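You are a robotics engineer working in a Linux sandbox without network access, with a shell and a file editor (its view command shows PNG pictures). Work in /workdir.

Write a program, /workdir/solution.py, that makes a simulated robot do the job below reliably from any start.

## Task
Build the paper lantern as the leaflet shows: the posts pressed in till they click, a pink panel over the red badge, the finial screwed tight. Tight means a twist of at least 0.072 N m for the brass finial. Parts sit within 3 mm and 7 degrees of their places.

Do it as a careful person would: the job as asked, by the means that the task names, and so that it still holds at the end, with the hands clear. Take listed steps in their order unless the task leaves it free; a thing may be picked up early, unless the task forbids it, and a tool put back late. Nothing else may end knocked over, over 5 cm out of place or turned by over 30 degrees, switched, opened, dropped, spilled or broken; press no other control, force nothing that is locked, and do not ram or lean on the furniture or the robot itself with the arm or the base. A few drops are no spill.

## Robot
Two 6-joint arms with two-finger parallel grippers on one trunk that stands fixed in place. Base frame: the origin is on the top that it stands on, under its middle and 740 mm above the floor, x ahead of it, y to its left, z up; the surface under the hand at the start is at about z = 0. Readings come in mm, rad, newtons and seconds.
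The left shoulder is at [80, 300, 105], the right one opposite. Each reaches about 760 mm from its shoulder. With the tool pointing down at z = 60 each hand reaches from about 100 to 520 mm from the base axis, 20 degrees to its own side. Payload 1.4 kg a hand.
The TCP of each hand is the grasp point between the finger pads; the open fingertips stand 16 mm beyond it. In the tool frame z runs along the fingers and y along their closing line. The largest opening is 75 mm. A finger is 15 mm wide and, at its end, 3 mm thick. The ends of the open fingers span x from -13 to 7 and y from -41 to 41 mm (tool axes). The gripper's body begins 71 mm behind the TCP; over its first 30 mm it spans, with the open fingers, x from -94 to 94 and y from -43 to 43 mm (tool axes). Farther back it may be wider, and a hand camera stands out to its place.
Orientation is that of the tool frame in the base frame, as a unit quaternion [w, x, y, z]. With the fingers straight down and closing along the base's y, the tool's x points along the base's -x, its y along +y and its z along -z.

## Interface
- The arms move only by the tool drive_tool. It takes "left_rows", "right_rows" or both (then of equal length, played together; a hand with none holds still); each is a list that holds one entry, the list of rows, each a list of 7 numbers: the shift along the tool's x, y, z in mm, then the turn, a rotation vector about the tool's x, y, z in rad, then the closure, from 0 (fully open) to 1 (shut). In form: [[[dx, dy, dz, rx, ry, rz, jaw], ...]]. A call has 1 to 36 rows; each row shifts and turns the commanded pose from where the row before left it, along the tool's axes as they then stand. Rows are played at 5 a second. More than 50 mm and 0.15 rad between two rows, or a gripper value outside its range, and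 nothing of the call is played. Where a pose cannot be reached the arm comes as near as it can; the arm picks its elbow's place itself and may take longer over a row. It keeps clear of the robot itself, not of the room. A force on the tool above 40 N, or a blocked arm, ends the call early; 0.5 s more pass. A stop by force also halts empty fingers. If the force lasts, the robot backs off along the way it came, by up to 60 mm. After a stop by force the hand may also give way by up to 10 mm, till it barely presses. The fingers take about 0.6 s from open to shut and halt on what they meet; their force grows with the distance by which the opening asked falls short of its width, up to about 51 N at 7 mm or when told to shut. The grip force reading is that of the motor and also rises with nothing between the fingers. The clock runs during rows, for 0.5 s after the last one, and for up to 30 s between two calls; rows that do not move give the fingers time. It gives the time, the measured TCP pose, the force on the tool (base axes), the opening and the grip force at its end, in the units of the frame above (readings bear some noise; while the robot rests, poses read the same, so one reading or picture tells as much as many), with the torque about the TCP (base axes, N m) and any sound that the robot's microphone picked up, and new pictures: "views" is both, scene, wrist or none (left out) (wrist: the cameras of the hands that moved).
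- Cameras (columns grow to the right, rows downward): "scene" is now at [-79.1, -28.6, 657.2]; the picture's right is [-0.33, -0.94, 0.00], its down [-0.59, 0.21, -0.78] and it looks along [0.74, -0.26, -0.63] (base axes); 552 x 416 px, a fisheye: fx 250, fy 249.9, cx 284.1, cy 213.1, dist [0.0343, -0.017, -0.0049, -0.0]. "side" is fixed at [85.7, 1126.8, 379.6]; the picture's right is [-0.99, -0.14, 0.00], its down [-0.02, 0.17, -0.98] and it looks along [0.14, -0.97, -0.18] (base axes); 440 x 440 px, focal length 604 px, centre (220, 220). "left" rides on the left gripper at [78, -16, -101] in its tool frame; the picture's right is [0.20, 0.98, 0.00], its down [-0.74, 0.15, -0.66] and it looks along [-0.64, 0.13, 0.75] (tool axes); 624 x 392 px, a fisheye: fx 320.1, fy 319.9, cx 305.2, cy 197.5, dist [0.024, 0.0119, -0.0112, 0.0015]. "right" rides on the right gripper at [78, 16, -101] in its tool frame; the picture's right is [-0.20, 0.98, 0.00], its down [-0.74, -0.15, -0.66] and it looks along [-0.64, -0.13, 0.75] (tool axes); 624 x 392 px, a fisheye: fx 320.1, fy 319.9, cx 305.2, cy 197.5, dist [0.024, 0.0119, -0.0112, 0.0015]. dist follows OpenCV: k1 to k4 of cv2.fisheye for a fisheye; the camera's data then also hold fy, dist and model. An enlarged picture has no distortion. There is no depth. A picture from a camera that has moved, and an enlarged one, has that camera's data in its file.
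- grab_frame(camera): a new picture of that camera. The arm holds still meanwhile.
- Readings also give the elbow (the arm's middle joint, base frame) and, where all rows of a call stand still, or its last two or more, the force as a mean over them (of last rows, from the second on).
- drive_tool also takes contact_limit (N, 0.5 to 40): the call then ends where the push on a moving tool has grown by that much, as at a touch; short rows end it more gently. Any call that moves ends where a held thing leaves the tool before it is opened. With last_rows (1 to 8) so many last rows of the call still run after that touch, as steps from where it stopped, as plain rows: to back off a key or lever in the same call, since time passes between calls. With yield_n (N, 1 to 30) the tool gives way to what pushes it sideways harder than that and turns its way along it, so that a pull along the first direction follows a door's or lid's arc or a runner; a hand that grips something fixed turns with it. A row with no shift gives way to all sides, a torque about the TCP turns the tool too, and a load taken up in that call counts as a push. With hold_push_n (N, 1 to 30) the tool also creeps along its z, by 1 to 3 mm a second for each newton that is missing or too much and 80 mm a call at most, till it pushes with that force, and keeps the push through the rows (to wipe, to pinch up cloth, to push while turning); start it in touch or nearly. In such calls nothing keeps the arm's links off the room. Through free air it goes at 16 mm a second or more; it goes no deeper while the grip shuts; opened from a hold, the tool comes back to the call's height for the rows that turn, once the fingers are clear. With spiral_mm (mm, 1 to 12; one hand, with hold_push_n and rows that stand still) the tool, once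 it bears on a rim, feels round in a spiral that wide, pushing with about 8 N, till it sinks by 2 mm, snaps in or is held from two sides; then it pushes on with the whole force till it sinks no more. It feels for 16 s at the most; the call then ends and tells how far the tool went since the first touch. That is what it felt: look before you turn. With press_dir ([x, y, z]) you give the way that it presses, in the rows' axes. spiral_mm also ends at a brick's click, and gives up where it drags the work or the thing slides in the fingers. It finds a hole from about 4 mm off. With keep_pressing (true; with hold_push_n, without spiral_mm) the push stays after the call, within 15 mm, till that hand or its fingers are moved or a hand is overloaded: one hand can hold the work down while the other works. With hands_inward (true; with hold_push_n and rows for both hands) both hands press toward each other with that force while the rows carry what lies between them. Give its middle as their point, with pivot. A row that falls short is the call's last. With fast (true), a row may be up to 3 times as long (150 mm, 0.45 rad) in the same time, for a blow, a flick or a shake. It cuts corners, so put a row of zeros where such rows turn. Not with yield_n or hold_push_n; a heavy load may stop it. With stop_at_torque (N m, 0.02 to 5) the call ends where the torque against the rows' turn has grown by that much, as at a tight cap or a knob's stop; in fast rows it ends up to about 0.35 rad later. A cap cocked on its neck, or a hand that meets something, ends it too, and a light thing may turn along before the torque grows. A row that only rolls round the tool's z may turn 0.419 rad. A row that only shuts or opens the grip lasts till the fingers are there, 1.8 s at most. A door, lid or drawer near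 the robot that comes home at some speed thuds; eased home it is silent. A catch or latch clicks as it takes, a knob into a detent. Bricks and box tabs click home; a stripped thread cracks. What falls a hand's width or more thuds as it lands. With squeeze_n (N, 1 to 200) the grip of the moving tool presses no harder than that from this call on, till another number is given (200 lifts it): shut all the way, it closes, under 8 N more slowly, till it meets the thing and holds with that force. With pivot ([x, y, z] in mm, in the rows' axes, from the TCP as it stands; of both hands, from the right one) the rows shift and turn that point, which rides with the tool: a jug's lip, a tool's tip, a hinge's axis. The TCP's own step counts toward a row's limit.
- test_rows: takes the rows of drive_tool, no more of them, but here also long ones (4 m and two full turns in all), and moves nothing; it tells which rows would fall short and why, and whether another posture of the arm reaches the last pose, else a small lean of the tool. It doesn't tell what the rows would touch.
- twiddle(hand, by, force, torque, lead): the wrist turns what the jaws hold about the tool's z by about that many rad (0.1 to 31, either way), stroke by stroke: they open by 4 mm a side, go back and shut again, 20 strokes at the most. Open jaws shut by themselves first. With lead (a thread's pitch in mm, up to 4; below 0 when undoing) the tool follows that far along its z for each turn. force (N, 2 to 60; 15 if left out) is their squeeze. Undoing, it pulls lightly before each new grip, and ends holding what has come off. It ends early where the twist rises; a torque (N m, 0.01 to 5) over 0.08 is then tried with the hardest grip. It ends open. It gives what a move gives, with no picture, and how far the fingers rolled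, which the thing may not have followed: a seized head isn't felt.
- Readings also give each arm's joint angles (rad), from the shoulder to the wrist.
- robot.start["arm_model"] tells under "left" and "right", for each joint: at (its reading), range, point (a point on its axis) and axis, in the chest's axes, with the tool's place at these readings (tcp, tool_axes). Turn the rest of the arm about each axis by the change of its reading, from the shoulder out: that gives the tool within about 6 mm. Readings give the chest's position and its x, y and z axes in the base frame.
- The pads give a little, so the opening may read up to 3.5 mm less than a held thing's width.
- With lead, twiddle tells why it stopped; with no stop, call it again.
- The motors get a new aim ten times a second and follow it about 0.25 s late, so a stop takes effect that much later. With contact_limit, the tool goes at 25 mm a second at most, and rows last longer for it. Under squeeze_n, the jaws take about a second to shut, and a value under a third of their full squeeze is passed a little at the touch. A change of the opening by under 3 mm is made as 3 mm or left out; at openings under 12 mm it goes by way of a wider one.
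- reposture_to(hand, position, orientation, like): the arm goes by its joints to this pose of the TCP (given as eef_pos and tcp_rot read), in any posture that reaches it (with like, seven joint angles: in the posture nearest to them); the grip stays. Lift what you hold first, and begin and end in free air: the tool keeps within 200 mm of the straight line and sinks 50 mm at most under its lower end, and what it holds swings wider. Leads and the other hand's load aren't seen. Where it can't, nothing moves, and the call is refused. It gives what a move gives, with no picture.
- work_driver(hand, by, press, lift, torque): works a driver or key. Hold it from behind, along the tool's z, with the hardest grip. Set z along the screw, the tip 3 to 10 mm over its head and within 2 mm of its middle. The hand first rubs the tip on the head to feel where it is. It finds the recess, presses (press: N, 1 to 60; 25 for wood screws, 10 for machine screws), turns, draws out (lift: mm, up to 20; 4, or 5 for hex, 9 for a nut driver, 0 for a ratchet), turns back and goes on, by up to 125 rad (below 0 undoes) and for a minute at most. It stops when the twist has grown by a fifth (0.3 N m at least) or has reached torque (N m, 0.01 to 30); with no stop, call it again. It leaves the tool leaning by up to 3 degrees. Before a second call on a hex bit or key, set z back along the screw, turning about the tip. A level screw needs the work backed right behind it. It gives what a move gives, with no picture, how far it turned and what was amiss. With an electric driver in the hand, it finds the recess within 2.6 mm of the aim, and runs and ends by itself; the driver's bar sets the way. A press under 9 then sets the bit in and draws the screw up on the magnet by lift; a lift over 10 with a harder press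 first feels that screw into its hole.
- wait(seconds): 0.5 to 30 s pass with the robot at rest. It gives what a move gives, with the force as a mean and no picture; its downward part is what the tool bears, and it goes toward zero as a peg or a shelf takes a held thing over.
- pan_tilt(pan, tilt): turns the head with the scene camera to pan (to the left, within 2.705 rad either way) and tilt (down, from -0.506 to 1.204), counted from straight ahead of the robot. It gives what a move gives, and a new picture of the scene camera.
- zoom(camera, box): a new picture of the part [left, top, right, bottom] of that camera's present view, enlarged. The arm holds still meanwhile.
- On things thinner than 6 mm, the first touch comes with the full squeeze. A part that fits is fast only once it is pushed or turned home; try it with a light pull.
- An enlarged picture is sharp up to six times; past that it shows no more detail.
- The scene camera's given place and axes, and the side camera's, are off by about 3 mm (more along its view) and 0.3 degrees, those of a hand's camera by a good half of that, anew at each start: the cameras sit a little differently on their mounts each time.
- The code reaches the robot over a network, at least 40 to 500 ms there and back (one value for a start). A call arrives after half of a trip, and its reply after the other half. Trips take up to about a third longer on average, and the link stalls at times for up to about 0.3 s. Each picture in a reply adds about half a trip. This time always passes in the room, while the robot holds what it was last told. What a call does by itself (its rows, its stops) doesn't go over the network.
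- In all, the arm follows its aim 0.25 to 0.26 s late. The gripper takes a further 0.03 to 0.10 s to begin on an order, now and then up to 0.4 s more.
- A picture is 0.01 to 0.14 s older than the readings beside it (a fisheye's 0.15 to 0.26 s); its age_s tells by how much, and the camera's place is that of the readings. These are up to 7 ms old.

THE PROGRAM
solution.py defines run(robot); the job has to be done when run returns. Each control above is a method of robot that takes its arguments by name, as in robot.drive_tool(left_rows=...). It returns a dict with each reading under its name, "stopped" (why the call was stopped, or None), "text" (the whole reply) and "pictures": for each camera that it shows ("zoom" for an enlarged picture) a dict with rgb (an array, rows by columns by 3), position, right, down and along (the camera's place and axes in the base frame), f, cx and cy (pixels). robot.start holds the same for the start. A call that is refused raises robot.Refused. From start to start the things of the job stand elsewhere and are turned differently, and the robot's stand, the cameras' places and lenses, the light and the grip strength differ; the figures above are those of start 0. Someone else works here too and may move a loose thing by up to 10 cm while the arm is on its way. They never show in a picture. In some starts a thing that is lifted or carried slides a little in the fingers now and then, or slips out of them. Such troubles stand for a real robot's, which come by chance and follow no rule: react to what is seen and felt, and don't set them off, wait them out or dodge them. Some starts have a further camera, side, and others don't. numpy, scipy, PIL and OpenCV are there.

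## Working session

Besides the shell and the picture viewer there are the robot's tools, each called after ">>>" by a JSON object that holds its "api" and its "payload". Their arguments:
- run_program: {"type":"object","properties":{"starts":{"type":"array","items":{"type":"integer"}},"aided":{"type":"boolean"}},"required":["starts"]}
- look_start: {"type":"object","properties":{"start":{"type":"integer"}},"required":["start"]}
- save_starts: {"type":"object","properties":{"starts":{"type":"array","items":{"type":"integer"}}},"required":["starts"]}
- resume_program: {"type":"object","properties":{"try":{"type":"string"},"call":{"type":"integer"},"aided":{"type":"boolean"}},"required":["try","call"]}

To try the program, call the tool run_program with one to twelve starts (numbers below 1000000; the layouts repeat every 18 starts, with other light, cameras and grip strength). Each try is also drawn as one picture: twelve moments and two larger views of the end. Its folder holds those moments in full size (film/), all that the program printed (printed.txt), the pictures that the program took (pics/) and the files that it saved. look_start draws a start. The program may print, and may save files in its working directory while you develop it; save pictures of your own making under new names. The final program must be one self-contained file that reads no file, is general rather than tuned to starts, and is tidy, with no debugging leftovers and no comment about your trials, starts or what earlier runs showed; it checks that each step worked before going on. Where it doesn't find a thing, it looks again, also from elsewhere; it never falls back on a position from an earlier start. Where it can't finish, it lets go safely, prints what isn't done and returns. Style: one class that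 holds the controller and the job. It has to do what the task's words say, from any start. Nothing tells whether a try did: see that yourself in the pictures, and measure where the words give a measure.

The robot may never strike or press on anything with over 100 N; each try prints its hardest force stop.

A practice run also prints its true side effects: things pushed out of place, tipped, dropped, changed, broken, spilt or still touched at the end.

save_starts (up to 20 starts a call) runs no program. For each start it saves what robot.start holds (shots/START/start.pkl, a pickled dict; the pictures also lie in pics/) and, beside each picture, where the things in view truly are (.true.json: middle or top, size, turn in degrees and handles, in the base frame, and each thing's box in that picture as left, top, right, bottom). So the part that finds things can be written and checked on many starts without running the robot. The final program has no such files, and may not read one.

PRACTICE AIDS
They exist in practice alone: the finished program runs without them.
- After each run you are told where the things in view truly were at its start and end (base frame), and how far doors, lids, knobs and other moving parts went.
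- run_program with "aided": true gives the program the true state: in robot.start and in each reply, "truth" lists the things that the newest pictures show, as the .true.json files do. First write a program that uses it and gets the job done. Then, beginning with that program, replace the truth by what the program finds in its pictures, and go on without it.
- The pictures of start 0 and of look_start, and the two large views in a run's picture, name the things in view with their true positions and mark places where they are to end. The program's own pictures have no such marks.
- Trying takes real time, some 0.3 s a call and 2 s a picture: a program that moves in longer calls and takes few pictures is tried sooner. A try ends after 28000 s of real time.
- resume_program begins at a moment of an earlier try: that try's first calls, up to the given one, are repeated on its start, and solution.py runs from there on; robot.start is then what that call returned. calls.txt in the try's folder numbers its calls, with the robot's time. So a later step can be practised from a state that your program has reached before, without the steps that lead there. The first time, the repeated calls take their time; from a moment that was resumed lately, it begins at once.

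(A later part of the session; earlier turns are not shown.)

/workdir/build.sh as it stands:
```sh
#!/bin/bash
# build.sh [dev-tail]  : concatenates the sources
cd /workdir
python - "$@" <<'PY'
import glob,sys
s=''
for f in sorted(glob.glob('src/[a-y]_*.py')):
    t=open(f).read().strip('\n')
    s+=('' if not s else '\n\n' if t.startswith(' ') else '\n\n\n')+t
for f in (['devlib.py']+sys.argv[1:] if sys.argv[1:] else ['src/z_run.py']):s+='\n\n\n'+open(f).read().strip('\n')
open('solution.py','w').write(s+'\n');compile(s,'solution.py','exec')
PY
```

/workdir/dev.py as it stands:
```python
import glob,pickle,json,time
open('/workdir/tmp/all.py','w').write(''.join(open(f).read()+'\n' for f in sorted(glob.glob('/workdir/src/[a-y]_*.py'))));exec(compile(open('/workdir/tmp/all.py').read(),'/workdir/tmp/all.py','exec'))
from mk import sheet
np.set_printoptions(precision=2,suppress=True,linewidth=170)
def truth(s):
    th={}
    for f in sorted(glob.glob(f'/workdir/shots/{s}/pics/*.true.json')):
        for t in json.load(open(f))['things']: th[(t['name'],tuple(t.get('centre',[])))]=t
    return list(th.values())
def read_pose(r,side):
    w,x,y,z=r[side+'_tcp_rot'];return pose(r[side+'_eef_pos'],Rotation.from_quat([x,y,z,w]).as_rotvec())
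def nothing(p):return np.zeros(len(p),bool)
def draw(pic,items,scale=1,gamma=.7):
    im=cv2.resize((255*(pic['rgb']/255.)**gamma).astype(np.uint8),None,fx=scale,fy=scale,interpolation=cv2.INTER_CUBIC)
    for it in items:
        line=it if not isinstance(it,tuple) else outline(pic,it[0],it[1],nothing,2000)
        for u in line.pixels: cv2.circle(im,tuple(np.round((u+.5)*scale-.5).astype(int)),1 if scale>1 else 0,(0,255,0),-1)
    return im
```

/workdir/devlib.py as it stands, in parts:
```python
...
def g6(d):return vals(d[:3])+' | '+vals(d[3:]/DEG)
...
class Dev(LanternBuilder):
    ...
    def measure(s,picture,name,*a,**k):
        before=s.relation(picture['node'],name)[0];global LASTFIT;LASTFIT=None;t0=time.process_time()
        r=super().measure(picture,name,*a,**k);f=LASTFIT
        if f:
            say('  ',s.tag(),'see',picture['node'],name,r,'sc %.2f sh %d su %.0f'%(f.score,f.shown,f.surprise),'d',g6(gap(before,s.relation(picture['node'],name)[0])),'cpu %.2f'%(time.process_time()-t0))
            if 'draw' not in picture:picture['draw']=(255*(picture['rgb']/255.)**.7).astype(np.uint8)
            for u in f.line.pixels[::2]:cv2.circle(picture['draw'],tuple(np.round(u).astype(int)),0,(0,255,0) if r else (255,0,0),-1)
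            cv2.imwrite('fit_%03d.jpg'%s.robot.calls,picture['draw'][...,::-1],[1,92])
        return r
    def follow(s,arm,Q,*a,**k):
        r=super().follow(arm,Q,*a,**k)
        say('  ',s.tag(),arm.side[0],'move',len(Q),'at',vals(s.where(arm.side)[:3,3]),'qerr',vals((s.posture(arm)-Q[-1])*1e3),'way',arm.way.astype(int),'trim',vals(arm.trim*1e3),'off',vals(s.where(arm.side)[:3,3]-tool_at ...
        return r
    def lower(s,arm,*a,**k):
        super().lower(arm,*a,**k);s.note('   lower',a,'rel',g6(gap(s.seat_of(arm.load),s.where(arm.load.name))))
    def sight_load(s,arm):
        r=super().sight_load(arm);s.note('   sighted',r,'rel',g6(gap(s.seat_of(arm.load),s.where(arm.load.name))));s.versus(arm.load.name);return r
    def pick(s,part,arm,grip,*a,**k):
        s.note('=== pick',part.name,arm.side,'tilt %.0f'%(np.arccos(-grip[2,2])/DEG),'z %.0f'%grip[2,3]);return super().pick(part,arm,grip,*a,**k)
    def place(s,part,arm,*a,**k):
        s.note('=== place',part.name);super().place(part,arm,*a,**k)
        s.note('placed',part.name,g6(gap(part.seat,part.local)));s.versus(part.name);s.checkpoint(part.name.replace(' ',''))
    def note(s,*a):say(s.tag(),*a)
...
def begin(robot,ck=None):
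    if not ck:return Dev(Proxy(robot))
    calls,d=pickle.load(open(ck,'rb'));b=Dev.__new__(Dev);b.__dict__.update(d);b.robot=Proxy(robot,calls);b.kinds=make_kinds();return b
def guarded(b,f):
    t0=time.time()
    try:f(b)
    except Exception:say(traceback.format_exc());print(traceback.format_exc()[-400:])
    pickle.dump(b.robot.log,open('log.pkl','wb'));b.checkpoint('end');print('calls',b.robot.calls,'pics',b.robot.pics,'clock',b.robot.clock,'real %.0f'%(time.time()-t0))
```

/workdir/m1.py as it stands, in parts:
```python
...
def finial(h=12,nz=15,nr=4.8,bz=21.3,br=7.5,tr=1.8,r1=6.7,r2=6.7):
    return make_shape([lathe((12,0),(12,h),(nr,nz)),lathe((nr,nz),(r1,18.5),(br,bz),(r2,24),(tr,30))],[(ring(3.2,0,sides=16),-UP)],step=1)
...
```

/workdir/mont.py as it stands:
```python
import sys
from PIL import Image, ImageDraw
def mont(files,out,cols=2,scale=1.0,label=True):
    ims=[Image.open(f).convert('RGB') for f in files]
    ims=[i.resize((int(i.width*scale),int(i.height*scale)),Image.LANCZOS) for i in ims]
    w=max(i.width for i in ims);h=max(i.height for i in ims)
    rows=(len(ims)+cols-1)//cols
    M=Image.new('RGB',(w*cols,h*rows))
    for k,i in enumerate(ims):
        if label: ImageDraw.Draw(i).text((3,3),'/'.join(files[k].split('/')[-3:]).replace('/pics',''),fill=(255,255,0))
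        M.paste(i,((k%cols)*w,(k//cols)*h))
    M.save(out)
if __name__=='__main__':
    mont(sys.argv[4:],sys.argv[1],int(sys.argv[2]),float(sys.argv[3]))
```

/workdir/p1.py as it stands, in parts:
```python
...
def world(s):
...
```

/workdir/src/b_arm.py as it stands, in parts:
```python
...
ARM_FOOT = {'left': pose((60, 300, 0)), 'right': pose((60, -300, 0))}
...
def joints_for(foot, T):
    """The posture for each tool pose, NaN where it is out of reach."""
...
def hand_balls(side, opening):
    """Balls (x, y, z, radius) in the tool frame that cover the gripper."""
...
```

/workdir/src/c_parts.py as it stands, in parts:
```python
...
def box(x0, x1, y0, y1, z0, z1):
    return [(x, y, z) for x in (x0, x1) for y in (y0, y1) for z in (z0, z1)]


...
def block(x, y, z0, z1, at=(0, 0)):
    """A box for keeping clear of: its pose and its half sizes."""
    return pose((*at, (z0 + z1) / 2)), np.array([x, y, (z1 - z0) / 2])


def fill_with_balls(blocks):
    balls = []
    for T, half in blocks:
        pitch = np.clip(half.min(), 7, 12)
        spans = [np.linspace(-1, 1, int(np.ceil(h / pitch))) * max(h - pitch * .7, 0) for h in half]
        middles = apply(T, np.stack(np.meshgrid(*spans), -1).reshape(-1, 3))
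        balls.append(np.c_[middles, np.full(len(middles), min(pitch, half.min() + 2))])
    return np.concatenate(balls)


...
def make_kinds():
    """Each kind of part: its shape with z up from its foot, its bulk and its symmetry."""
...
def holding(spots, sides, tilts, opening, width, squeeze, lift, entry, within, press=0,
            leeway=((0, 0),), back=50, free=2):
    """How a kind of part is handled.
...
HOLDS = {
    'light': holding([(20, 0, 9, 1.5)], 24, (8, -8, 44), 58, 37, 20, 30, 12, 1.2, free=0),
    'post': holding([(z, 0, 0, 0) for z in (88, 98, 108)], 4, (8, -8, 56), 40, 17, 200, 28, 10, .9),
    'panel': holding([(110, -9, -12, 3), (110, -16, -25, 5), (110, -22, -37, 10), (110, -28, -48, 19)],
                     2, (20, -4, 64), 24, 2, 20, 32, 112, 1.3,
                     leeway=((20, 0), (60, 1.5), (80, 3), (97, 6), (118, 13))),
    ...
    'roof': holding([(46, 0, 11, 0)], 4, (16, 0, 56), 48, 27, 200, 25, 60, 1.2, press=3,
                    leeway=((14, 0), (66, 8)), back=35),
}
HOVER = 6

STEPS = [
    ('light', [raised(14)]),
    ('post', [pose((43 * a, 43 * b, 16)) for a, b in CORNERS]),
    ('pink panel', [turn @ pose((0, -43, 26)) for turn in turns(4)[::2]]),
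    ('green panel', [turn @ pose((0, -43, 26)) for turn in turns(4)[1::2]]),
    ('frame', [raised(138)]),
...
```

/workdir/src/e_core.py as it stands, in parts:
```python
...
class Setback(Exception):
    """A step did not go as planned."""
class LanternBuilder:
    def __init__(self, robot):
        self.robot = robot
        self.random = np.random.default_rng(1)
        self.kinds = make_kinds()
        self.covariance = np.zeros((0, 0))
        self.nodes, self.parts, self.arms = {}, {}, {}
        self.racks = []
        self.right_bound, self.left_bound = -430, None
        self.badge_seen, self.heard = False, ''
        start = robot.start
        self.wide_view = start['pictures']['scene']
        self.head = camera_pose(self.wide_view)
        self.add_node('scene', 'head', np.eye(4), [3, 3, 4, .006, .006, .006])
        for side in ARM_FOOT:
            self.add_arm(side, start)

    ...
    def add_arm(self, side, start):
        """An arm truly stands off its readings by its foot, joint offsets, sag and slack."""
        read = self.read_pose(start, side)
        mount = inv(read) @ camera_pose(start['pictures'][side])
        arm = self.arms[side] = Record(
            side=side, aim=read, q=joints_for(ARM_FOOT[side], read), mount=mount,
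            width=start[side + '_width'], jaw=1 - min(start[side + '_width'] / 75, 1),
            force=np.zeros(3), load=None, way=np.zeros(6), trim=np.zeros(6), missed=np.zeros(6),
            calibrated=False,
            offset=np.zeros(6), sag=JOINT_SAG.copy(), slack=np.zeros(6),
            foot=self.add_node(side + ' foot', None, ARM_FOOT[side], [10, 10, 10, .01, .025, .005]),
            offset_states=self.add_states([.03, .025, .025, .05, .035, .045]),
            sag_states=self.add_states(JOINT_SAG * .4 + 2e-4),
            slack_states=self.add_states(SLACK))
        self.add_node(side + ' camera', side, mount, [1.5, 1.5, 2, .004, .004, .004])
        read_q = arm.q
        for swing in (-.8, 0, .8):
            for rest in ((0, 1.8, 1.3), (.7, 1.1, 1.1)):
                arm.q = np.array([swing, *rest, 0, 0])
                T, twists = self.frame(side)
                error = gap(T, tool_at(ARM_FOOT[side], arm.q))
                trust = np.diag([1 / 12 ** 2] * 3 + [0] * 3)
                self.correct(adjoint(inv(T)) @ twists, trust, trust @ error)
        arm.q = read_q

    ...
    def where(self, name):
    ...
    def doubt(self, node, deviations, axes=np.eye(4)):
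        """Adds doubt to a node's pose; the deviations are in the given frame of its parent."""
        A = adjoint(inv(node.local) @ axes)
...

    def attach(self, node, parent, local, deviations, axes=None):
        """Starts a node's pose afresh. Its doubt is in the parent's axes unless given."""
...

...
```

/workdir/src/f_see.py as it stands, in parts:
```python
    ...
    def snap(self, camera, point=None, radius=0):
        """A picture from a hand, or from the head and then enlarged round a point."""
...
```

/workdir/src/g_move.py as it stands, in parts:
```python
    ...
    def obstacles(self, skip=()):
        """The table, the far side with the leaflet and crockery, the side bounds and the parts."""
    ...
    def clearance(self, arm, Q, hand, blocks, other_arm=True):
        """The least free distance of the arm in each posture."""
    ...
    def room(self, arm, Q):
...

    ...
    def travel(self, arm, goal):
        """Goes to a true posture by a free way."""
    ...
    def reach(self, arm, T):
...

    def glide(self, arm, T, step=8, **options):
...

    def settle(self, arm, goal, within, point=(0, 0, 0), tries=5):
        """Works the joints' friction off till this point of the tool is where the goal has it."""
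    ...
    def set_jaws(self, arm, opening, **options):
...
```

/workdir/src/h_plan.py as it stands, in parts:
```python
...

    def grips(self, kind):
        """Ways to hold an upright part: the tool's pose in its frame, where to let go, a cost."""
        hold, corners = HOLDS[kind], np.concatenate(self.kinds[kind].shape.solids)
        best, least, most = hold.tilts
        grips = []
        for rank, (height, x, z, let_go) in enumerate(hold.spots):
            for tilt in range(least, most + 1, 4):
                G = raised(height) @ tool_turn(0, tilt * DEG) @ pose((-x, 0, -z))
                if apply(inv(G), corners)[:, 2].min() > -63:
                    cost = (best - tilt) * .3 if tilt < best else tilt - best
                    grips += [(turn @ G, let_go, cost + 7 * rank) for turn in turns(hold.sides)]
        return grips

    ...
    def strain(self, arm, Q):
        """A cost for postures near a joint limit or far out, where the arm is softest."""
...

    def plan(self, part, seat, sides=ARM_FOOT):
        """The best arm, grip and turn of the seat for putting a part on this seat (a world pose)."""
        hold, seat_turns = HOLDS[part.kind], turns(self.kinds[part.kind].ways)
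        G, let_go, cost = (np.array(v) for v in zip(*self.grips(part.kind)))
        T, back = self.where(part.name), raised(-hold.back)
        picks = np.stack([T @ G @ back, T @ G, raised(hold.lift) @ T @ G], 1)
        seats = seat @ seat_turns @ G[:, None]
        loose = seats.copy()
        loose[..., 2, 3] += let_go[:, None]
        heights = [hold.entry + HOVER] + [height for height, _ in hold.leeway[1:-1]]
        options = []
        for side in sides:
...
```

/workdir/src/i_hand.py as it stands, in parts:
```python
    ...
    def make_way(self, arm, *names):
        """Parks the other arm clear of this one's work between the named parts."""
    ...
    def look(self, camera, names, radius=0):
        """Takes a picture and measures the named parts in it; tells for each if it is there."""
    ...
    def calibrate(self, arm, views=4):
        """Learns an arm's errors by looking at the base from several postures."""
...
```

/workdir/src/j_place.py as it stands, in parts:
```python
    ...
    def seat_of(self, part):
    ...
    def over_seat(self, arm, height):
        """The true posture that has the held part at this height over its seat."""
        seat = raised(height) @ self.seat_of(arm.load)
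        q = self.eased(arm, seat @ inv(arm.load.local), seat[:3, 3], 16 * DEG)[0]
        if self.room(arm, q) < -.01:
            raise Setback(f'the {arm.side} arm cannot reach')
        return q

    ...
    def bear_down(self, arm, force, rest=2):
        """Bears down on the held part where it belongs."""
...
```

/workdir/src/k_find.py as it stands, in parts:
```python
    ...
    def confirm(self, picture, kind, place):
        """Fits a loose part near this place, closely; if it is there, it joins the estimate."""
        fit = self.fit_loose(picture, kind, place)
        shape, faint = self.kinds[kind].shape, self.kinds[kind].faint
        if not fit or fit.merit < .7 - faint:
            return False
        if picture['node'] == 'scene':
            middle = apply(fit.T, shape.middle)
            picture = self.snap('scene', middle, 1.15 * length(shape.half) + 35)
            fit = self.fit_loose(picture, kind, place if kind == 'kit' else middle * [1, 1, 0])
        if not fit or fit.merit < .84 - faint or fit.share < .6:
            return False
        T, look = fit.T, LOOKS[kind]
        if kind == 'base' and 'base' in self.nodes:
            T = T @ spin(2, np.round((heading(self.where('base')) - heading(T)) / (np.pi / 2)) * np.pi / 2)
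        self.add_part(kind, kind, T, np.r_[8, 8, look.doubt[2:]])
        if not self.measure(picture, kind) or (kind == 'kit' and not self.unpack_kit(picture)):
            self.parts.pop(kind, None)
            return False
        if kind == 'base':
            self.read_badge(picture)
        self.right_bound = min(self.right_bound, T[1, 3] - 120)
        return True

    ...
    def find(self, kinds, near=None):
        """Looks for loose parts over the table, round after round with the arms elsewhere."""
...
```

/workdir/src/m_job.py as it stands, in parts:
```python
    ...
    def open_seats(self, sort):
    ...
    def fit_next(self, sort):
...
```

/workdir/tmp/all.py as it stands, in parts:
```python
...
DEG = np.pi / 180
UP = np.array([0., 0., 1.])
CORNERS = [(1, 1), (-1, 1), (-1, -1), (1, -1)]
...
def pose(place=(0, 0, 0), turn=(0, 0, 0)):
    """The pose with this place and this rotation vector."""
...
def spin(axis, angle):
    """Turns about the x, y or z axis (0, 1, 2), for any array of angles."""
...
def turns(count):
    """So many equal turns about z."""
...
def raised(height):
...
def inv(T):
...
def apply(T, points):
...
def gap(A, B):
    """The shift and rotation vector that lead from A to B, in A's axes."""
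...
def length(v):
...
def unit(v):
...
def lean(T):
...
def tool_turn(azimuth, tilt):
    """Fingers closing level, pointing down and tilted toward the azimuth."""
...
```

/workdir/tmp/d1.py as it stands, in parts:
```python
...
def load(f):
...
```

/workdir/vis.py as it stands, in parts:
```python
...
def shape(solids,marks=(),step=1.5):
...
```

View /workdir/tmp/m.jpg

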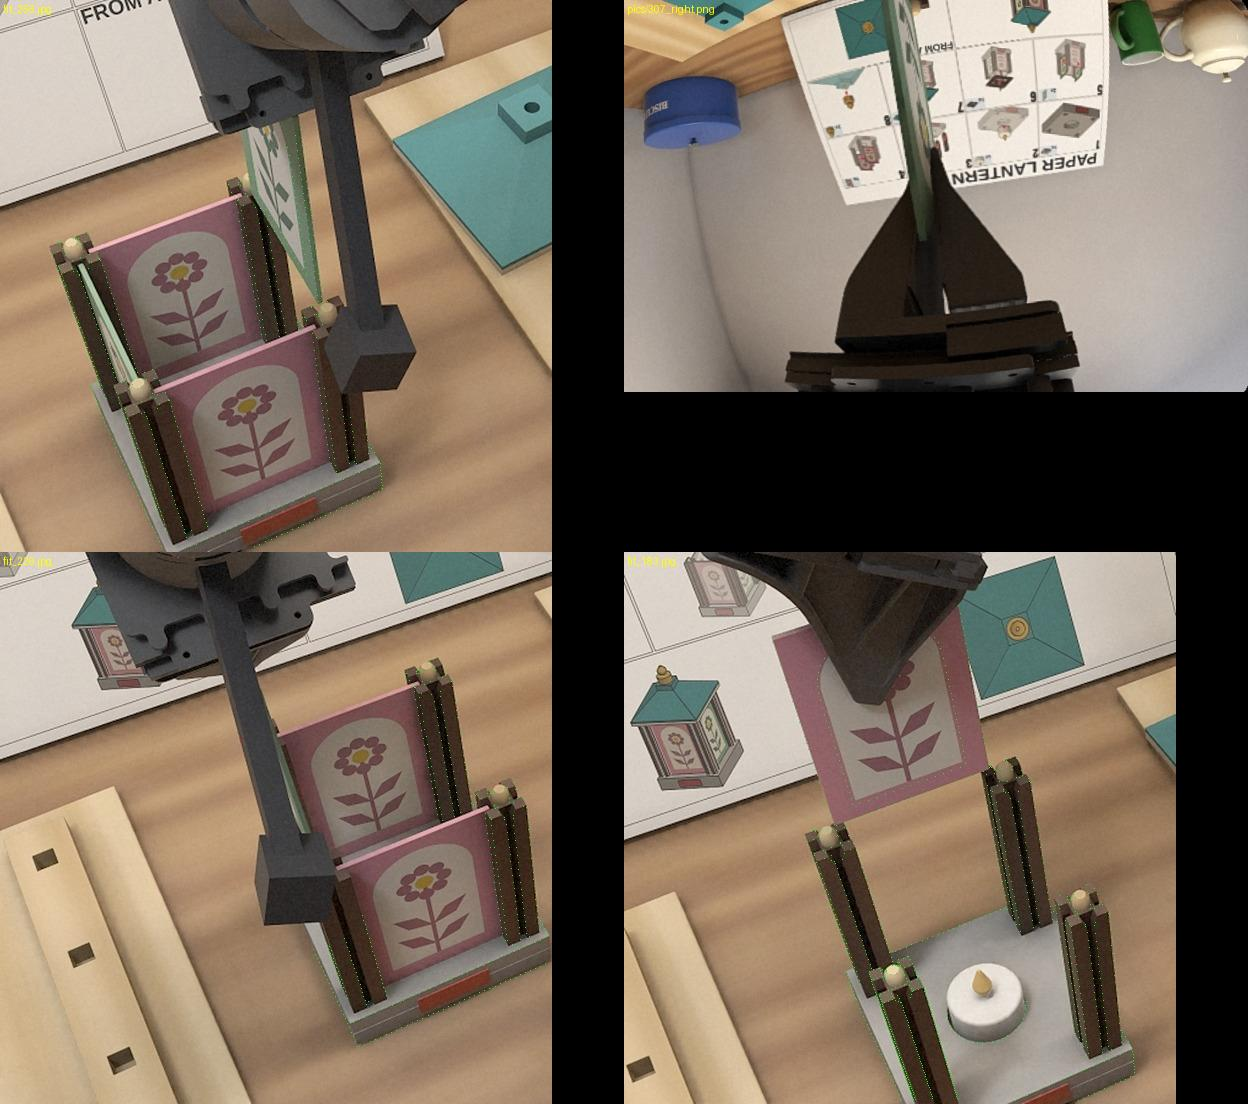

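```bash
cd /workdir && cat > tmp/ed.py <<'E'
def sub(p,a,b):
    p='/workdir/'+p;s=open(p).read();assert s.count(a)==1,(p,s.count(a),a);open(p,'w').write(s.replace(a,b))
def cut(p,a,b,new):
    """replace from marker a up to (not including) marker b (None = end)"""
    p='/workdir/'+p;s=open(p).read();i=s.index(a);j=s.index(b,i) if b else len(s);open(p,'w').write(s[:i]+new+s[j:])
E
python - <<'E'
exec(open('/workdir/tmp/ed.py').read())
sub('src/j_place.py',"seat = raised(height) @ self.seat_of(arm.load)\n","seat = self.seat_of(arm.load) @ pose((*arm.aside, height))\n")
sub('src/e_core.py',"calibrated=False,","calibrated=False, aside=np.zeros(2),")
cut('src/j_place.py',"    def place(",None,'''    def line_up(self, arm, height, within):
        """Comes down to this height over the seat till the part is in line, so that the joints
        already run the way they will when it enters."""
        for _ in range(5):
            self.follow(arm, [self.over_seat(arm, height + h) for h in (7, 7, 4.5, 2, 0)])
            off = gap(self.seat_of(arm.load), self.where(arm.load.name))[:3] - [*arm.aside, height]
            if length(off * [1, 1, .3]) < within:
                return
            arm.trim = np.clip(arm.trim + .6 * arm.missed, -.04, .04)

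    def enter(self, arm):
        """Brings the held part into its opening, feeling a little to the sides if it is stopped."""
        part, hold = arm.load, HOLDS[arm.load.kind]
        arm.aside = np.zeros(2)
        self.travel(arm, self.over_seat(arm, hold.entry + HOVER + 3))
        for aside in FEELING:
            self.doubt(part, [1, .1, 1, .004, .03, .004])
            self.sight_load(arm)
            arm.aside = hold.within * np.array(aside)
            self.line_up(arm, hold.entry + 4, hold.within * .8)
            self.lower(arm, max(hold.entry - 11, 0))
            if self.height(part) < max(hold.entry - 6, hold.entry / 2):
                return
            self.lower(arm, hold.entry + HOVER)
        raise Setback(f'the {part.name} does not go in')

    def place(self, part, arm, let_go):
        hold = HOLDS[part.kind]
        self.heard = ''
        self.enter(arm)
        for height in np.linspace(self.height(part), let_go, 2 + int(self.height(part) / 36))[1:]:
            self.lower(arm, height, step=5)
            if self.height(part) > height + 6:
                raise Setback(f'the {part.name} sticks')
        if part.kind == 'post':
            for force in (8, 13, 18, 24, 30, 36):
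                if 'snap' not in self.heard:
                    self.bear_down(arm, force)
            self.bear_down(arm, 0)
        elif hold.press:
            self.bear_down(arm, hold.press)
            self.bear_down(arm, 0)
        self.set_jaws(arm, hold.opening)
        arm.load = None
        self.attach(part, 'base', part.seat, [.7, .7, 2, .01, .01, .015])
        self.glide(arm, self.where(arm.side) @ raised(-hold.back))
        self.look(arm.side, ['base', part.name])
''')
sub('src/c_parts.py',"HOVER = 6\n","HOVER = 6\nFEELING = [(0, 0), (0, 0), (1, 0), (-1, 0), (0, 1), (0, -1), (1.5, 1), (-1.5, -1), (1.5, -1), (-1.5, 1)]\n")
sub('src/c_parts.py',"2, (20, -4, 64), 24, 2, 20, 32","2, (20, -4, 64), 24, 2, 35, 32")
sub('devlib.py',"    def sight_load(","""    def line_up(s,arm,*a,**k):
        super().line_up(arm,*a,**k);s.note('   lined',arm.aside,'rel',g6(gap(s.seat_of(arm.load),s.where(arm.load.name))))
    def sight_load(""")
sub('devlib.py',"b.kinds=make_kinds();return b","b.kinds=make_kinds()\n    for a in b.arms.values():a.__dict__.setdefault('aside',np.zeros(2))\n    return b")
sub('devlib.py',"cv2.imwrite('fit_%03d.jpg'%s.robot.calls,","cv2.imwrite('fit_%03d%s.jpg'%(s.robot.calls,picture['node'][0]),")
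E
grep checkpoint runs/013_start1/log.txt | tail -3
cat > ex8.py <<'E'
def job(b):
    for sort,_ in STEPS:
        while b.open_seats(sort):
            b.fit_next(sort)
def run(robot):guarded(begin(robot,'/workdir/runs/013_start1/ck_greenpanel3.pkl'),job)
E
./build.sh ex8.py; sed -n '233,238p' runs/013_start1/calls.txt | cut -c1-150
```

```text
#212 t348 checkpoint pinkpanel2 call 212
#235 t386 checkpoint greenpanel3 call 235
#279 t446 checkpoint end call 279
233 383.5 s drive_tool
234 385.8 s drive_tool
235 386.0 s grab_frame
236 390.2 s drive_tool
237 392.5 s drive_tool
238 392.7 s grab_frame
```

>>> {"api": "resume_program", "payload": {"try": "013_start1", "call": 235, "aided": true}}

```text
start 1: the program ran to its end; ended at 528 s after 86 calls; force stops 0; side effects: none; picture: runs/014_start1/film.png
truly, at the start (base frame, mm): lantern base middle [309.0, -114.0, 13.0], turned -90.0 degrees; lantern panel middle [220.0, 161.0, 63.0], turned -89.0 degrees; lantern panel middle [360.0, 164.0, 63.0], turned -89.0 degrees; lantern panel middle [290.0, 162.0, 63.0], turned -89.0 degrees; lantern panel middle [430.0, 166.0, 63.0], turned -89.0 degrees; battery tea light middle [274.0, -531.0, 29.0], turned 160.0 degrees; top frame middle [230.0, -364.0, 39.0], turned 148.0 degrees; lantern roof middle [405.0, -341.0, 34.0], turned 95.0 degrees; lantern post middle [220.0, 49.0, 77.0], turned -89.0 degrees; lantern post middle [290.0, 50.0, 77.0], turned -89.0 degrees; lantern post middle [360.0, 52.0, 77.0], turned -89.0 degrees; lantern post middle [430.0, 54.0, 77.0], turned -89.0 degrees; brass finial middle [76.0, -508.0, 12.0], turned -29.0 degrees; roof board middle [355.0, -400.0, 4.0], turned -90.0 degrees; tea towel middle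 [326.0, 417.0, 21.0], its own corners [[207.0, 488.0, 7.0], [207.0, 332.0, 19.0], [443.0, 346.0, 7.0], [443.0, 487.0, 7.0]], 32% lying open; linen tray middle [325.0, 415.0, 20.0], turned -90.0 degrees
truly, at the end (base frame, mm): lantern base middle [309.0, -114.0, 13.0], turned -90.0 degrees; lantern panel middle [352.0, -115.0, 81.0], turned -90.0 degrees; lantern panel middle [310.0, -71.0, 81.0], turned 180.0 degrees; lantern panel middle [266.0, -113.0, 81.0], turned -90.0 degrees; lantern panel middle [309.0, -157.0, 81.0], turned 180.0 degrees; battery tea light middle [309.0, -115.0, 38.0], turned -111.0 degrees; top frame middle [310.0, -114.0, 169.0], turned -90.0 degrees; lantern roof middle [310.0, -113.0, 167.0], turned 90.0 degrees; lantern post middle [353.0, -71.0, 81.0], turned 179.0 degrees; lantern post middle [267.0, -71.0, 81.0], turned -90.0 degrees; lantern post middle [266.0, -157.0, 81.0], turned 179.0 degrees; lantern post middle [352.0, -157.0, 81.0], turned -90.0 degrees; brass finial middle [76.0, -508.0, 12.0], turned -29.0 degrees; post board middle [324.0, 123.0, 13.0], turned -89.0 degrees; leaflet middle [620.0, -136.0, 133.0], turned -92.0 degrees; roof board middle [355.0, -400.0, 4.0], turned -90.0 degrees
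calls 321 pics 21 clock 528.0 real 217
```

```bash
cd /workdir/runs/014_start1 && grep -E "===|placed|truth|lower|lined|sighted|heard|False|None|checkp" log.txt | cut -c1-150; ls fit*|tr '\n' ' '
```

```text
#235 t0 === pick green panel 4 right tilt 52 z 96
#242 t400 === place green panel 4
   #246 t406 see right camera post 4 None sc 0.51 sh 41 su 0 d 0.0 0.0 0.0 | 0.0 -0.0 -0.0 cpu 0.05
#246 t406    sighted True rel 2.5 1.8 118.6 | 0.4 -1.2 -0.2
   truth green panel 4 [307.0, -158.0, 200.0] 180.0 1 est 307.3 -160.1 199.4 179.4 1.2
#251 t417    lined [0. 0.] rel -0.3 0.4 115.4 | -0.0 0.2 -0.3
#252 t419    lower (101,) rel -2.6 -0.6 111.5 | -1.0 1.6 0.2
#253 t420    lower (118,) rel -1.3 -0.5 116.6 | -0.3 0.2 -0.3
   #255 t420 see right camera post 4 None sc 0.46 sh 34 su 0 d 0.0 0.0 0.0 | -0.0 -0.0 0.0 cpu 0.05
#255 t420    sighted True rel 0.5 0.2 116.1 | -0.1 -0.5 -0.3
   truth green panel 4 [308.0, -157.0, 198.0] 179.0 1 est 308.7 -159.0 196.9 179.4 0.5
#257 t426    lined [0. 0.] rel 0.3 -0.8 115.2 | -0.0 0.1 -0.3
#258 t428    lower (101,) rel -2.2 -2.0 110.6 | -1.3 1.6 0.3
#259 t429    lower (118,) rel -0.5 -1.8 116.0 | -0.4 0.2 -0.1
   #261 t429 see right camera post 4 None sc 0.44 sh 28 su 0 d 0.0 -0.0 0.0 | -0.0 -0.0 0.0 cpu 0.05
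#261 t429    sighted True rel 1.3 -1.0 116.1 | -0.3 -0.7 -0.2
   truth green panel 4 [308.0, -156.0, 199.0] 179.0 1 est 308.1 -157.9 197.0 179.5 0.7
#263 t434    lined [1.3 0. ] rel 0.9 0.9 116.9 | -0.1 0.2 0.2
#264 t436    lower (101,) rel -0.4 -0.8 110.0 | -0.9 1.0 -0.2
#265 t438    lower (118,) rel 0.4 0.8 116.2 | -0.1 -0.1 -0.1
   #267 t438 see right camera post 4 None sc 0.43 sh 25 su 0 d 0.0 0.0 0.0 | -0.0 0.0 0.0 cpu 0.05
#267 t438    sighted True rel 1.1 1.4 116.2 | -0.0 -0.4 -0.1
   truth green panel 4 [308.0, -158.0, 199.0] 180.0 1 est 307.9 -160.0 197.1 179.6 0.3
#269 t443    lined [-1.3  0. ] rel -0.9 -0.3 115.1 | -0.4 0.1 0.0
#270 t445    lower (101,) rel -1.8 0.9 101.2 | -0.1 0.1 -0.4
#271 t447    lower (np.float64(68.43851213366017),) rel -1.0 -0.4 70.1 | -0.2 0.2 0.0
#272 t449    lower (np.float64(35.719256066830084),) rel -1.9 0.2 35.5 | -0.2 0.2 -0.1
#273 t452    lower (np.float64(3.0),) rel -1.1 0.0 3.4 | -0.2 -0.1 0.0
   #276 t455 see right camera green panel 4 None sc 0.88 sh 14 su 0 d -0.0 0.0 0.0 | -0.0 0.0 -0.0 cpu 0.03
#276 t455 placed green panel 4 -0.0 0.0 0.0 | 0.0 0.0 0.0
   truth green panel 4 [309.0, -157.0, 81.0] 180.0 0 est 308.8 -158.5 80.8 179.7 0.1
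#276 t455 checkpoint greenpanel4 call 276
#276 t455 === pick frame right tilt 20 z 41
#286 t471 === place frame
   #290 t479 see right camera base None sc 0.75 sh 20 su 0 d 0.0 -0.0 0.0 | -0.0 0.0 0.0 cpu 0.05
   #290 t479 see right camera post 1 None sc 0.66 sh 58 su 0 d 0.0 0.0 0.0 | 0.0 -0.0 -0.0 cpu 0.06
   #290 t479 see scene post 4 None sc 0.57 sh 71 su 0 d 0.0 -0.0 0.0 | 0.0 0.0 -0.0 cpu 0.04
#290 t479    sighted True rel 0.2 -3.0 15.5 | -0.7 -0.3 1.9
   truth frame [307.0, -114.0, 184.0] -88.0 1 est 306.4 -115.0 184.4 -88.4 0.7
#293 t486    lined [0. 0.] rel 0.4 -0.1 11.1 | -0.2 0.0 0.2
#294 t488    lower (0,) rel 0.1 0.1 -0.1 | -0.2 0.1 -0.2
#295 t489    lower (np.float64(0.0),) rel 0.3 0.4 -0.2 | -0.1 0.1 0.0
#300 t495 placed frame 0.2 0.2 0.2 | -0.2 -0.1 0.1
   truth frame [310.0, -114.0, 169.0] -90.0 0 est 309.3 -115.2 169.1 -90.2 0.2
#300 t495 checkpoint frame call 300
#300 t495 === pick roof right tilt 32 z 55
#308 t508 === place roof
#312 t514    sighted True rel -1.5 0.3 64.3 | 0.3 0.8 -0.2
   truth roof [308.0, -114.0, 230.0] 90.0 1 est 307.7 -114.8 230.6 -0.5 0.8
#313 t517    lined [0. 0.] rel 0.0 0.1 61.0 | -0.6 0.8 0.3
#314 t519    lower (49,) rel -0.5 -0.3 44.9 | -0.4 0.7 0.1
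#315 t520    lower (np.float64(22.43585494520555),) rel -1.2 0.3 19.5 | -0.3 0.7 0.1
#316 t522    lower (np.float64(0.0),) rel 0.3 0.6 0.6 | 0.1 0.1 0.0
#321 t528 placed roof -0.0 0.4 0.5 | -0.0 0.2 0.1
   truth roof [310.0, -113.0, 167.0] 90.0 0 est 309.1 -114.6 166.9 -0.2 0.1
#321 t528 checkpoint roof call 321
#321 t528 checkpoint end call 321
fit_238r.jpg fit_240r.jpg fit_246r.jpg fit_246s.jpg fit_255r.jpg fit_255s.jpg fit_261r.jpg fit_261s.jpg fit_267r.jpg fit_267s.jpg fit_276r.jpg fit_279r.jpg fit_281r.jpg fit_290r.jpg fit_290s.jpg fit_300r.jpg fit_303r.jpg fit_305r.jpg fit_312r.jpg fit_312s.jpg fit_321r.jpg 
```

```bash
cd /workdir/runs/014_start1 && python ../../mont.py /workdir/tmp/m.jpg 2 1 fit_290s.jpg fit_312s.jpg fit_290r.jpg fit_321r.jpg
tail -2 calls.txt
```

```text
320 528.0 s drive_tool
321 528.2 s grab_frame
```

View /workdir/tmp/m.jpg

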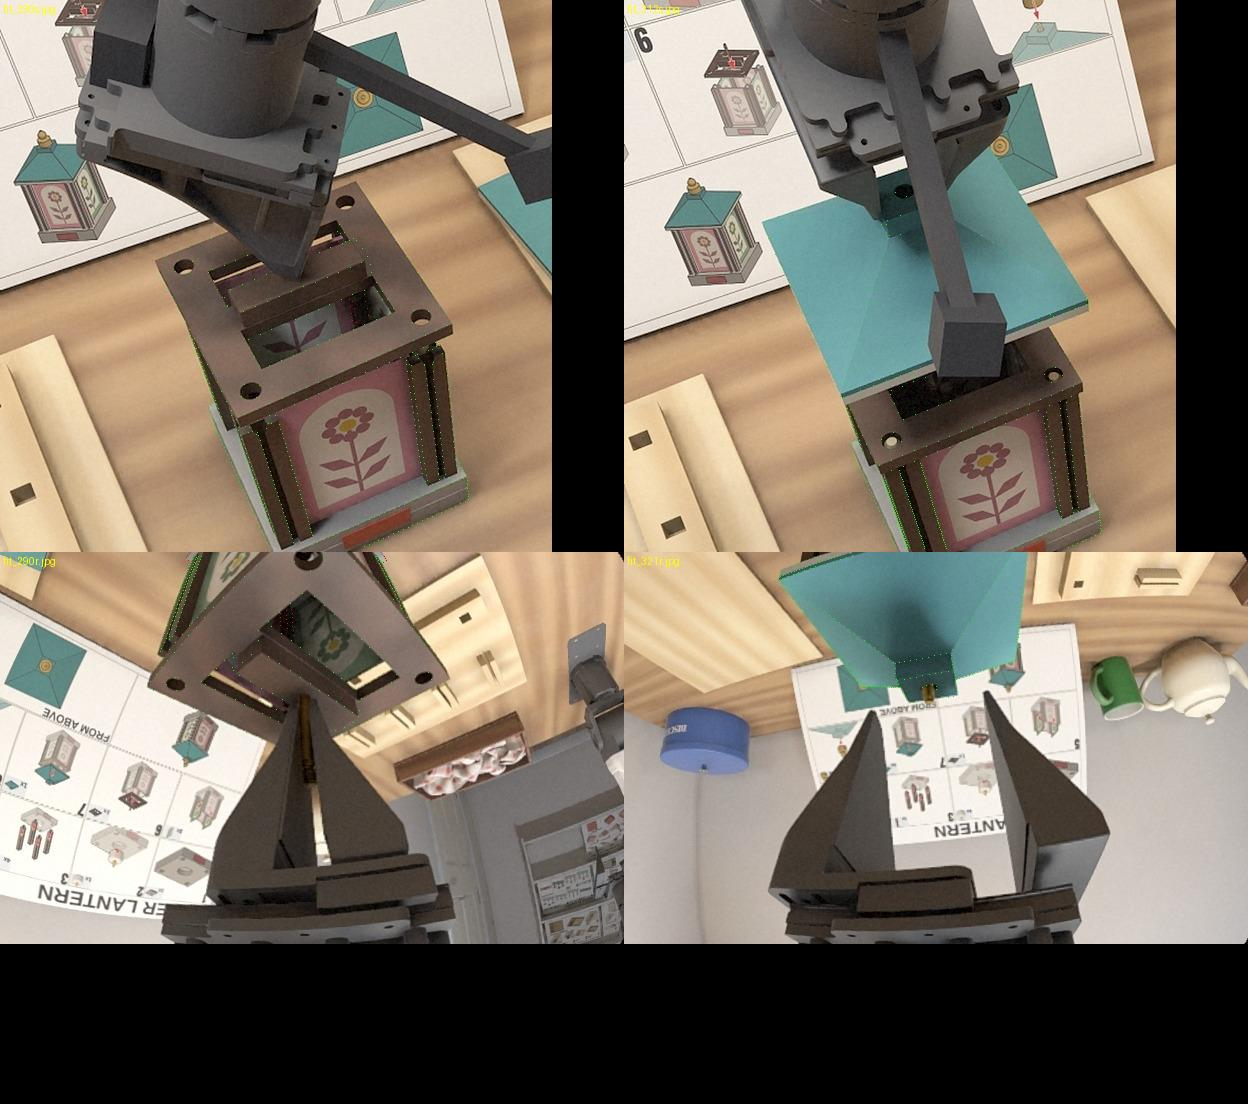

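```bash
cd /workdir && python - <<'E'
exec(open('/workdir/tmp/ed.py').read())
sub('src/c_parts.py',"""leeway=((14, 0), (66, 8)), back=35),
""","""leeway=((14, 0), (66, 8)), back=35),
    'finial': holding([(10, 0, 10, 0)], 24, (16, 16, 48), 40, 23, 25, 25, 8, .8, back=40, free=-1),
""")
sub('src/h_plan.py','''    def grips(self, kind):
        """Ways to hold an upright part: the tool's pose in its frame, where to let go, a cost."""
        hold, corners = HOLDS[kind], np.concatenate(self.kinds[kind].shape.solids)
        best, least, most = hold.tilts
''','''    def grips(self, kind, tilts=None):
        """Ways to hold an upright part: the tool's pose in its frame, where to let go, a cost."""
        hold, corners = HOLDS[kind], np.concatenate(self.kinds[kind].shape.solids)
        best, least, most = tilts or hold.tilts
''')
sub('src/h_plan.py',"def plan(self, part, seat, sides=ARM_FOOT):","def plan(self, part, seat, sides=ARM_FOOT, tilts=None):")
sub('src/h_plan.py',"zip(*self.grips(part.kind))","zip(*self.grips(part.kind, tilts))")
sub('src/k_find.py',"        self.right_bound = min(","        if kind == 'roof':\n            self.spare = self.where(kind)[:3, 3]\n        self.right_bound = min(")
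sub('src/e_core.py',"self.racks = []","self.racks, self.spare = [], None")
open('src/l_finial.py','w').write('''
    # ------------------------------------------------------------ the finial

    def plan_stand_up(self, part):
        """An arm, a grip on the lying finial and its pose over the spare place, most upright."""
        hold, T = HOLDS[part.kind], self.where(part.name)
        roll = spin(2, np.arctan2(-T[2, 1], -T[2, 0]))
        G = np.array([raised(9) @ tool_turn(flip * np.pi, (-1) ** flip * tilt * DEG) @ raised(-8)
                      for tilt in range(44, 110, 4) for flip in (0, 1)])
        tips = np.repeat([0, 10, 20, 30, 90], 24)
        P = (pose(self.spare + 2.5 * UP) @ np.tile(turns(24), (5, 1, 1))
             @ pose((12, 0, 0)) @ spin(1, tips * DEG) @ pose((-12, 0, 0)))
        back = raised(-hold.back)
        picks = np.stack([T @ roll @ G @ back, T @ roll @ G, raised(hold.lift) @ T @ roll @ G], 1)
        puts = P @ G[:, None]
        puts = np.stack([raised(hold.lift) @ puts, puts, puts @ back], 2)
        blocks = self.obstacles([part.name])
        best = None
        for arm in self.arms.values():
            hand = hand_balls(arm.side, hold.opening)
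            Qa, Qb = joints_for(arm.foot.local, picks), joints_for(arm.foot.local, puts)
            awkward = (tips == 90) * (90 - 30 * P[:, :2, 2] @ unit(arm.foot.local[:2, 3] - self.spare[:2]))
            costs = self.strain(arm, Qa).max(1)[:, None] + self.strain(arm, Qb).max(2) + .5 * tips + awkward
            for g in np.flatnonzero(np.isfinite(costs).any(1)):
                ways = np.argsort(costs[g])[:min(40, np.isfinite(costs[g]).sum())]
                free = np.minimum(
                    self.clearance(arm, Qa[g], hand, blocks + [ground(self.foot_of(part))], False).min(),
                    self.clearance(arm, Qb[g, ways].reshape(-1, 6), hand, blocks + [ground(self.spare)],
                                   False).reshape(-1, 3).min(1))
                bulk = np.minimum(
                    self.clearance(arm, Qa[g], hand[:36], blocks + [ground(self.foot_of(part))], False).min(),
                    self.clearance(arm, Qb[g, ways, 1], hand[:36], blocks + [ground(self.spare)], False))
                total = np.where((free > -1) & (bulk > 4), costs[g, ways] + 3 * np.maximum(12 - bulk, 0), np.inf)
                if total.min() < (best.cost if best else np.inf):
                    best = Record(cost=total.min(), arm=arm, grip=roll @ G[g],
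                                  goal=P[ways[total.argmin()]] @ inv(roll))
        return best

    def foot_of(self, part):
        """The lowest point of a part."""
        corners = apply(self.where(part.name), np.concatenate(self.kinds[part.kind].shape.solids))
        return corners[corners[:, 2].argmin()]

    def stand_up(self, part):
        plan, hold = self.plan_stand_up(part), HOLDS[part.kind]
        if not plan:
            raise Setback(f'no arm can take the {part.name}')
        arm = plan.arm
        self.make_way(arm, part.name, 'base')
        if not arm.calibrated:
            self.calibrate(arm)
            return
        self.pick(part, arm, plan.grip)
        T = plan.goal @ inv(part.local)
        self.travel(arm, self.reach(arm, raised(hold.lift) @ T))
        self.glide(arm, T, step=4)
        self.settle(arm, self.reach(arm, T), 2)
        self.set_jaws(arm, hold.opening + 10)
        arm.load = None
        del self.parts[part.name]
        self.glide(arm, self.where(arm.side) @ raised(-hold.back))
        if not self.confirm(self.snap(arm.side), part.kind, self.spare * [1, 1, 0]):
            self.find([part.kind], self.spare)

    def plan_strokes(self, seat):
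        """For each arm the tilt of the tool and the headings it can sweep round the finial."""
        height, _, depth, _ = HOLDS['finial'].spots[0]
        blocks, plans = self.obstacles(['finial', 'roof', 'frame']), []
        for arm in self.arms.values():
            outward = np.arctan2(*(seat[:2, 3] - arm.foot.local[:2, 3])[::-1])
            headings = outward + np.arange(70, -71, -5) * DEG
            for tilt in range(16, 49, 4):
                Q = joints_for(arm.foot.local, pose(seat[:3, 3] + (height + 8) * UP)
                               @ tool_turn(headings, tilt * DEG) @ raised(-depth))
                easy = self.room(arm, Q) > .05
                if easy.sum() > 6:
                    easy[easy] = self.clearance(arm, Q[easy], hand_balls(arm.side, 40), blocks, False) > 8
                if easy.sum() > 6:
                    cost = 300 / easy.sum() + .5 * tilt + .5 * self.strain(arm, Q[easy]).mean()
                    plans.append(Record(cost=cost, arm=arm, tilt=tilt, headings=headings[easy]))
        return sorted(plans, key=lambda plan: plan.cost)
''')
sub('src/c_parts.py',"def fill_with_balls",'''def ground(point):
    """What a part rests on at this point, as a box."""
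    return block(250, 250, -20, point[2], point[:2])


def fill_with_balls''')
E
cat > p3.py <<'E'
exec(open('p1.py').read().split("if __name__")[0])
for s in range(18):
    t0=time.time();b=world(s);B=b.where('base');b.spare=b.where('roof')[:3,3].copy()
    for n,S in [('light',raised(14))]+[(f'post {i+1}',pose((43*a,43*c,16))) for i,(a,c) in enumerate(CORNERS)]+[(f'panel {i+1}',t@pose((0,-43,26))) for i,t in enumerate(turns(4))]+[('frame',raised(138)),('roof',raised(141))]:
        if n in b.parts:b.parts[n].local=B@S
    o=' '.join('%s%d:%d/%d'%(p.arm.side[0],p.tilt,len(p.headings)*5-5,p.cost) for p in b.plan_strokes(B@raised(192))[:2])
    if 'finial' in b.parts:
        f=b.parts['finial'];c=[t for t in truth(s) if t['name']=='brass finial'][0]['centre']
        o+=' %s'%c
        for h in range(0,360,45):
            f.local=pose((c[0],c[1],12 if c[2]<16 else 20))@spin(2,h*DEG)@spin(1,np.pi/2)@raised(-12)
            p=b.plan_stand_up(f)
            o+=' ---' if not p else ' %s%d>%d'%(p.arm.side[0],np.arccos(-p.grip[2,2])/DEG+.5,lean(p.goal)/DEG+.5)
    print(s,B[:2,3],o,'%.1f'%(time.time()-t0))
E
export OMP_NUM_THREADS=1 OPENBLAS_NUM_THREADS=1; python p3.py
```

```text
0 [ 268. -136.] r20:90/26 r24:100/27 [403.0, -665.0, 12.0] r108>90 --- r44>10 r44>10 r44>10 --- r108>90 r108>90 2.7
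1 [ 309. -114.] r24:100/26 r20:90/26 [76.0, -508.0, 12.0] r56>10 r56>10 r84>90 r48>10 r56>10 r96>90 r92>90 r88>90 10.2
2 [267. -99.] r20:90/26 r24:100/26 [387.0, -565.0, 12.0] r100>90 r68>30 r44>10 r44>10 r44>10 r68>30 r100>90 r100>90 7.3
3 [307. 212.] l20:90/27 l24:100/27 [423.0, -215.0, 12.0] r92>90 r92>90 r64>20 r56>10 r44>20 r44>20 r56>10 r92>90 7.4
4 [ 277. -168.] r24:100/27 r20:85/27 [293.0, -565.0, 20.0] r76>30 r56>10 r44>10 r44>10 r48>10 r56>10 r76>30 r80>30 8.3
5 [317. 249.] l20:90/27 l24:100/27 [492.0, -121.0, 20.0] --- --- --- r56>10 r44>10 --- --- r108>90 6.2
6 [ 272. -164.] r24:100/27 r28:110/28 [287.0, -567.0, 20.0] r76>30 r56>10 r44>10 r44>10 r52>10 r68>30 --- --- 6.9
7 [278. -99.] r20:90/26 r24:100/26 [394.0, -558.0, 12.0] r100>90 r68>30 r44>10 r44>10 r44>10 r68>30 r100>90 r100>90 7.6
8 [313. 245.] l20:90/27 l24:100/27 [362.0, -160.0, 20.0] r80>30 r76>30 r76>30 r56>10 r44>10 r44>10 r56>10 r76>30 9.5
9 [289. 228.] l24:90/28 l20:80/28 [347.0, -228.0, 12.0] r76>30 r76>30 r56>10 r56>10 r44>10 r44>10 r64>20 r76>30 8.6
10 [316. -50.] r28:110/28 r24:90/28 [218.0, -511.0, 12.0] r64>20 r56>10 r48>10 r68>30 r56>10 r72>30 r100>90 r92>90 9.6
11 [ 305. -133.] r20:90/26 r24:100/26 [368.0, -506.0, 20.0] r80>30 r76>30 r56>10 r44>10 r44>10 r68>30 r96>90 r100>90 8.3
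12 [ 263. -133.] r20:90/27 r24:100/27 [335.0, -590.0, 12.0] r80>30 r64>20 r44>10 r44>10 r44>10 r72>30 r100>90 r100>90 7.8
13 [ 315. -158.] r20:90/26 r24:100/26 [123.0, -528.0, 12.0] r56>10 r56>10 r68>30 r44>10 r56>10 r76>30 r80>30 r76>30 9.9
14 [ 318. -149.] r20:90/26 r24:100/26 [261.0, -631.0, 12.0] r76>30 r56>10 r44>10 r44>10 r56>10 r68>30 r96>90 r96>90 8.2
15 [303. -81.] r24:100/27 r28:110/27 [450.0, -498.0, 20.0] r108>90 r108>90 r44>10 r44>10 r44>10 r68>30 r92>90 r108>90 7.3
16 [ 279. -136.] r20:90/26 r24:100/27 [265.0, -571.0, 12.0] r76>30 r56>10 r44>10 r44>10 r56>10 r72>30 r100>90 r100>90 9.0
17 [269. -60.] r24:100/26 r20:90/27 [204.0, -425.0, 14.0] r56>10 r56>10 r56>10 r92>90 r48>10 r76>30 r80>30 r64>20 10.2
```

```bash
cd /workdir && python - <<'E'
exec(open('/workdir/tmp/ed.py').read())
cut('src/l_finial.py',"    def plan_stand_up","    def foot_of",'''    def plan_stand_up(self, part):
        """An arm, a grip on the lying finial and a pose over the spare place, most upright.

        If it cannot be set upright, it is laid there with its knob toward the arm.
        """
        hold, T = HOLDS[part.kind], self.where(part.name)
        back, up = raised(-hold.back), raised(hold.lift)
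        G = np.array([raised(9) @ tool_turn(flip * np.pi, (-1) ** flip * tilt * DEG) @ raised(-8)
                      for tilt in range(44, 130, 4) for flip in (0, 1)])
        tips = np.repeat([0, 10, 20, 30, 90], 24)
        P = (pose(self.spare + 2.5 * UP) @ np.tile(turns(24), (5, 1, 1))
             @ pose((12, 0, 0)) @ spin(1, tips * DEG) @ pose((-12, 0, 0)))
        slants = np.array([0, -7, 7, -14, 14])
        rolls = spin(2, np.arctan2(-T[2, 1], -T[2, 0]) + slants * DEG)
        picks = T @ rolls @ G[:, None] @ raised(0)
        picks[..., 2, 3] += abs(slants) * .3
        puts = P @ G[:, None]
        blocks, best = self.obstacles([part.name]), None

        def costs(arm, T, floor):
            Q = joints_for(arm.foot.local, np.stack([T, T @ back, up @ T], 1))
            cost, hand = self.strain(arm, Q).max(1), hand_balls(arm.side, 34)
            for k in np.argsort(cost)[:min(40, np.isfinite(cost).sum())]:
                bulk, tips = (self.clearance(arm, Q[k], balls, blocks + [ground(floor)], False).min()
                              for balls in (hand[:36], hand))
                yield (cost[k] + 3 * max(12 - bulk, 0) if bulk > 4 and tips > -1.5 else np.inf), k

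        for arm in self.arms.values():
            toward = P[:, :2, 2] @ unit(arm.foot.local[:2, 3] - self.spare[:2])
            awkward = .5 * tips + (tips == 90) * (90 - 30 * toward)
            for g in range(len(G)):
                take, r = min(((cost + 1.5 * abs(slants[r]), r) for cost, r
                               in costs(arm, picks[g], self.foot_of(part))), default=(np.inf, 0))
                if take < (best.cost if best else np.inf):
                    total, k = min(((take + cost + awkward[k], k) for cost, k
                                    in costs(arm, puts[g], self.spare)), default=(np.inf, 0))
                    if total < (best.cost if best else np.inf):
                        best = Record(cost=total, arm=arm, grip=inv(T) @ picks[g, r],
                                      goal=P[k] @ inv(rolls[r]))
        return best

''')
sub('src/c_parts.py',"24, (16, 16, 48), 40, 23","24, (16, 16, 48), 36, 23")
E
export OMP_NUM_THREADS=1 OPENBLAS_NUM_THREADS=1; sed -i 's/for s in range(18):/for s in (0,1,5,6,15):/' p3.py; python p3.py
```

```text
0 [ 268. -136.] r20:90/26 r24:100/27 [403.0, -665.0, 12.0] r116>90 r76>30 r44>10 r44>10 r44>10 r68>30 r116>90 r116>90 11.5
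1 [ 309. -114.] r24:100/26 r20:90/26 [76.0, -508.0, 12.0] r56>10 r56>10 r84>90 r48>10 r56>10 r76>30 r92>90 r76>30 18.8
5 [317. 249.] l20:90/27 l24:100/27 [492.0, -121.0, 20.0] r128>90 r128>90 l48>10 r56>10 r44>10 r44>10 r60>20 r112>90 10.5
6 [ 272. -164.] r24:100/27 r28:110/28 [287.0, -567.0, 20.0] r76>30 r56>10 r52>20 r52>20 r52>10 r64>30 --- r80>30 15.6
15 [303. -81.] r24:100/27 r28:110/27 [450.0, -498.0, 20.0] r108>90 r96>90 r44>10 r44>10 r44>10 r68>30 r92>90 r112>90 12.6
```

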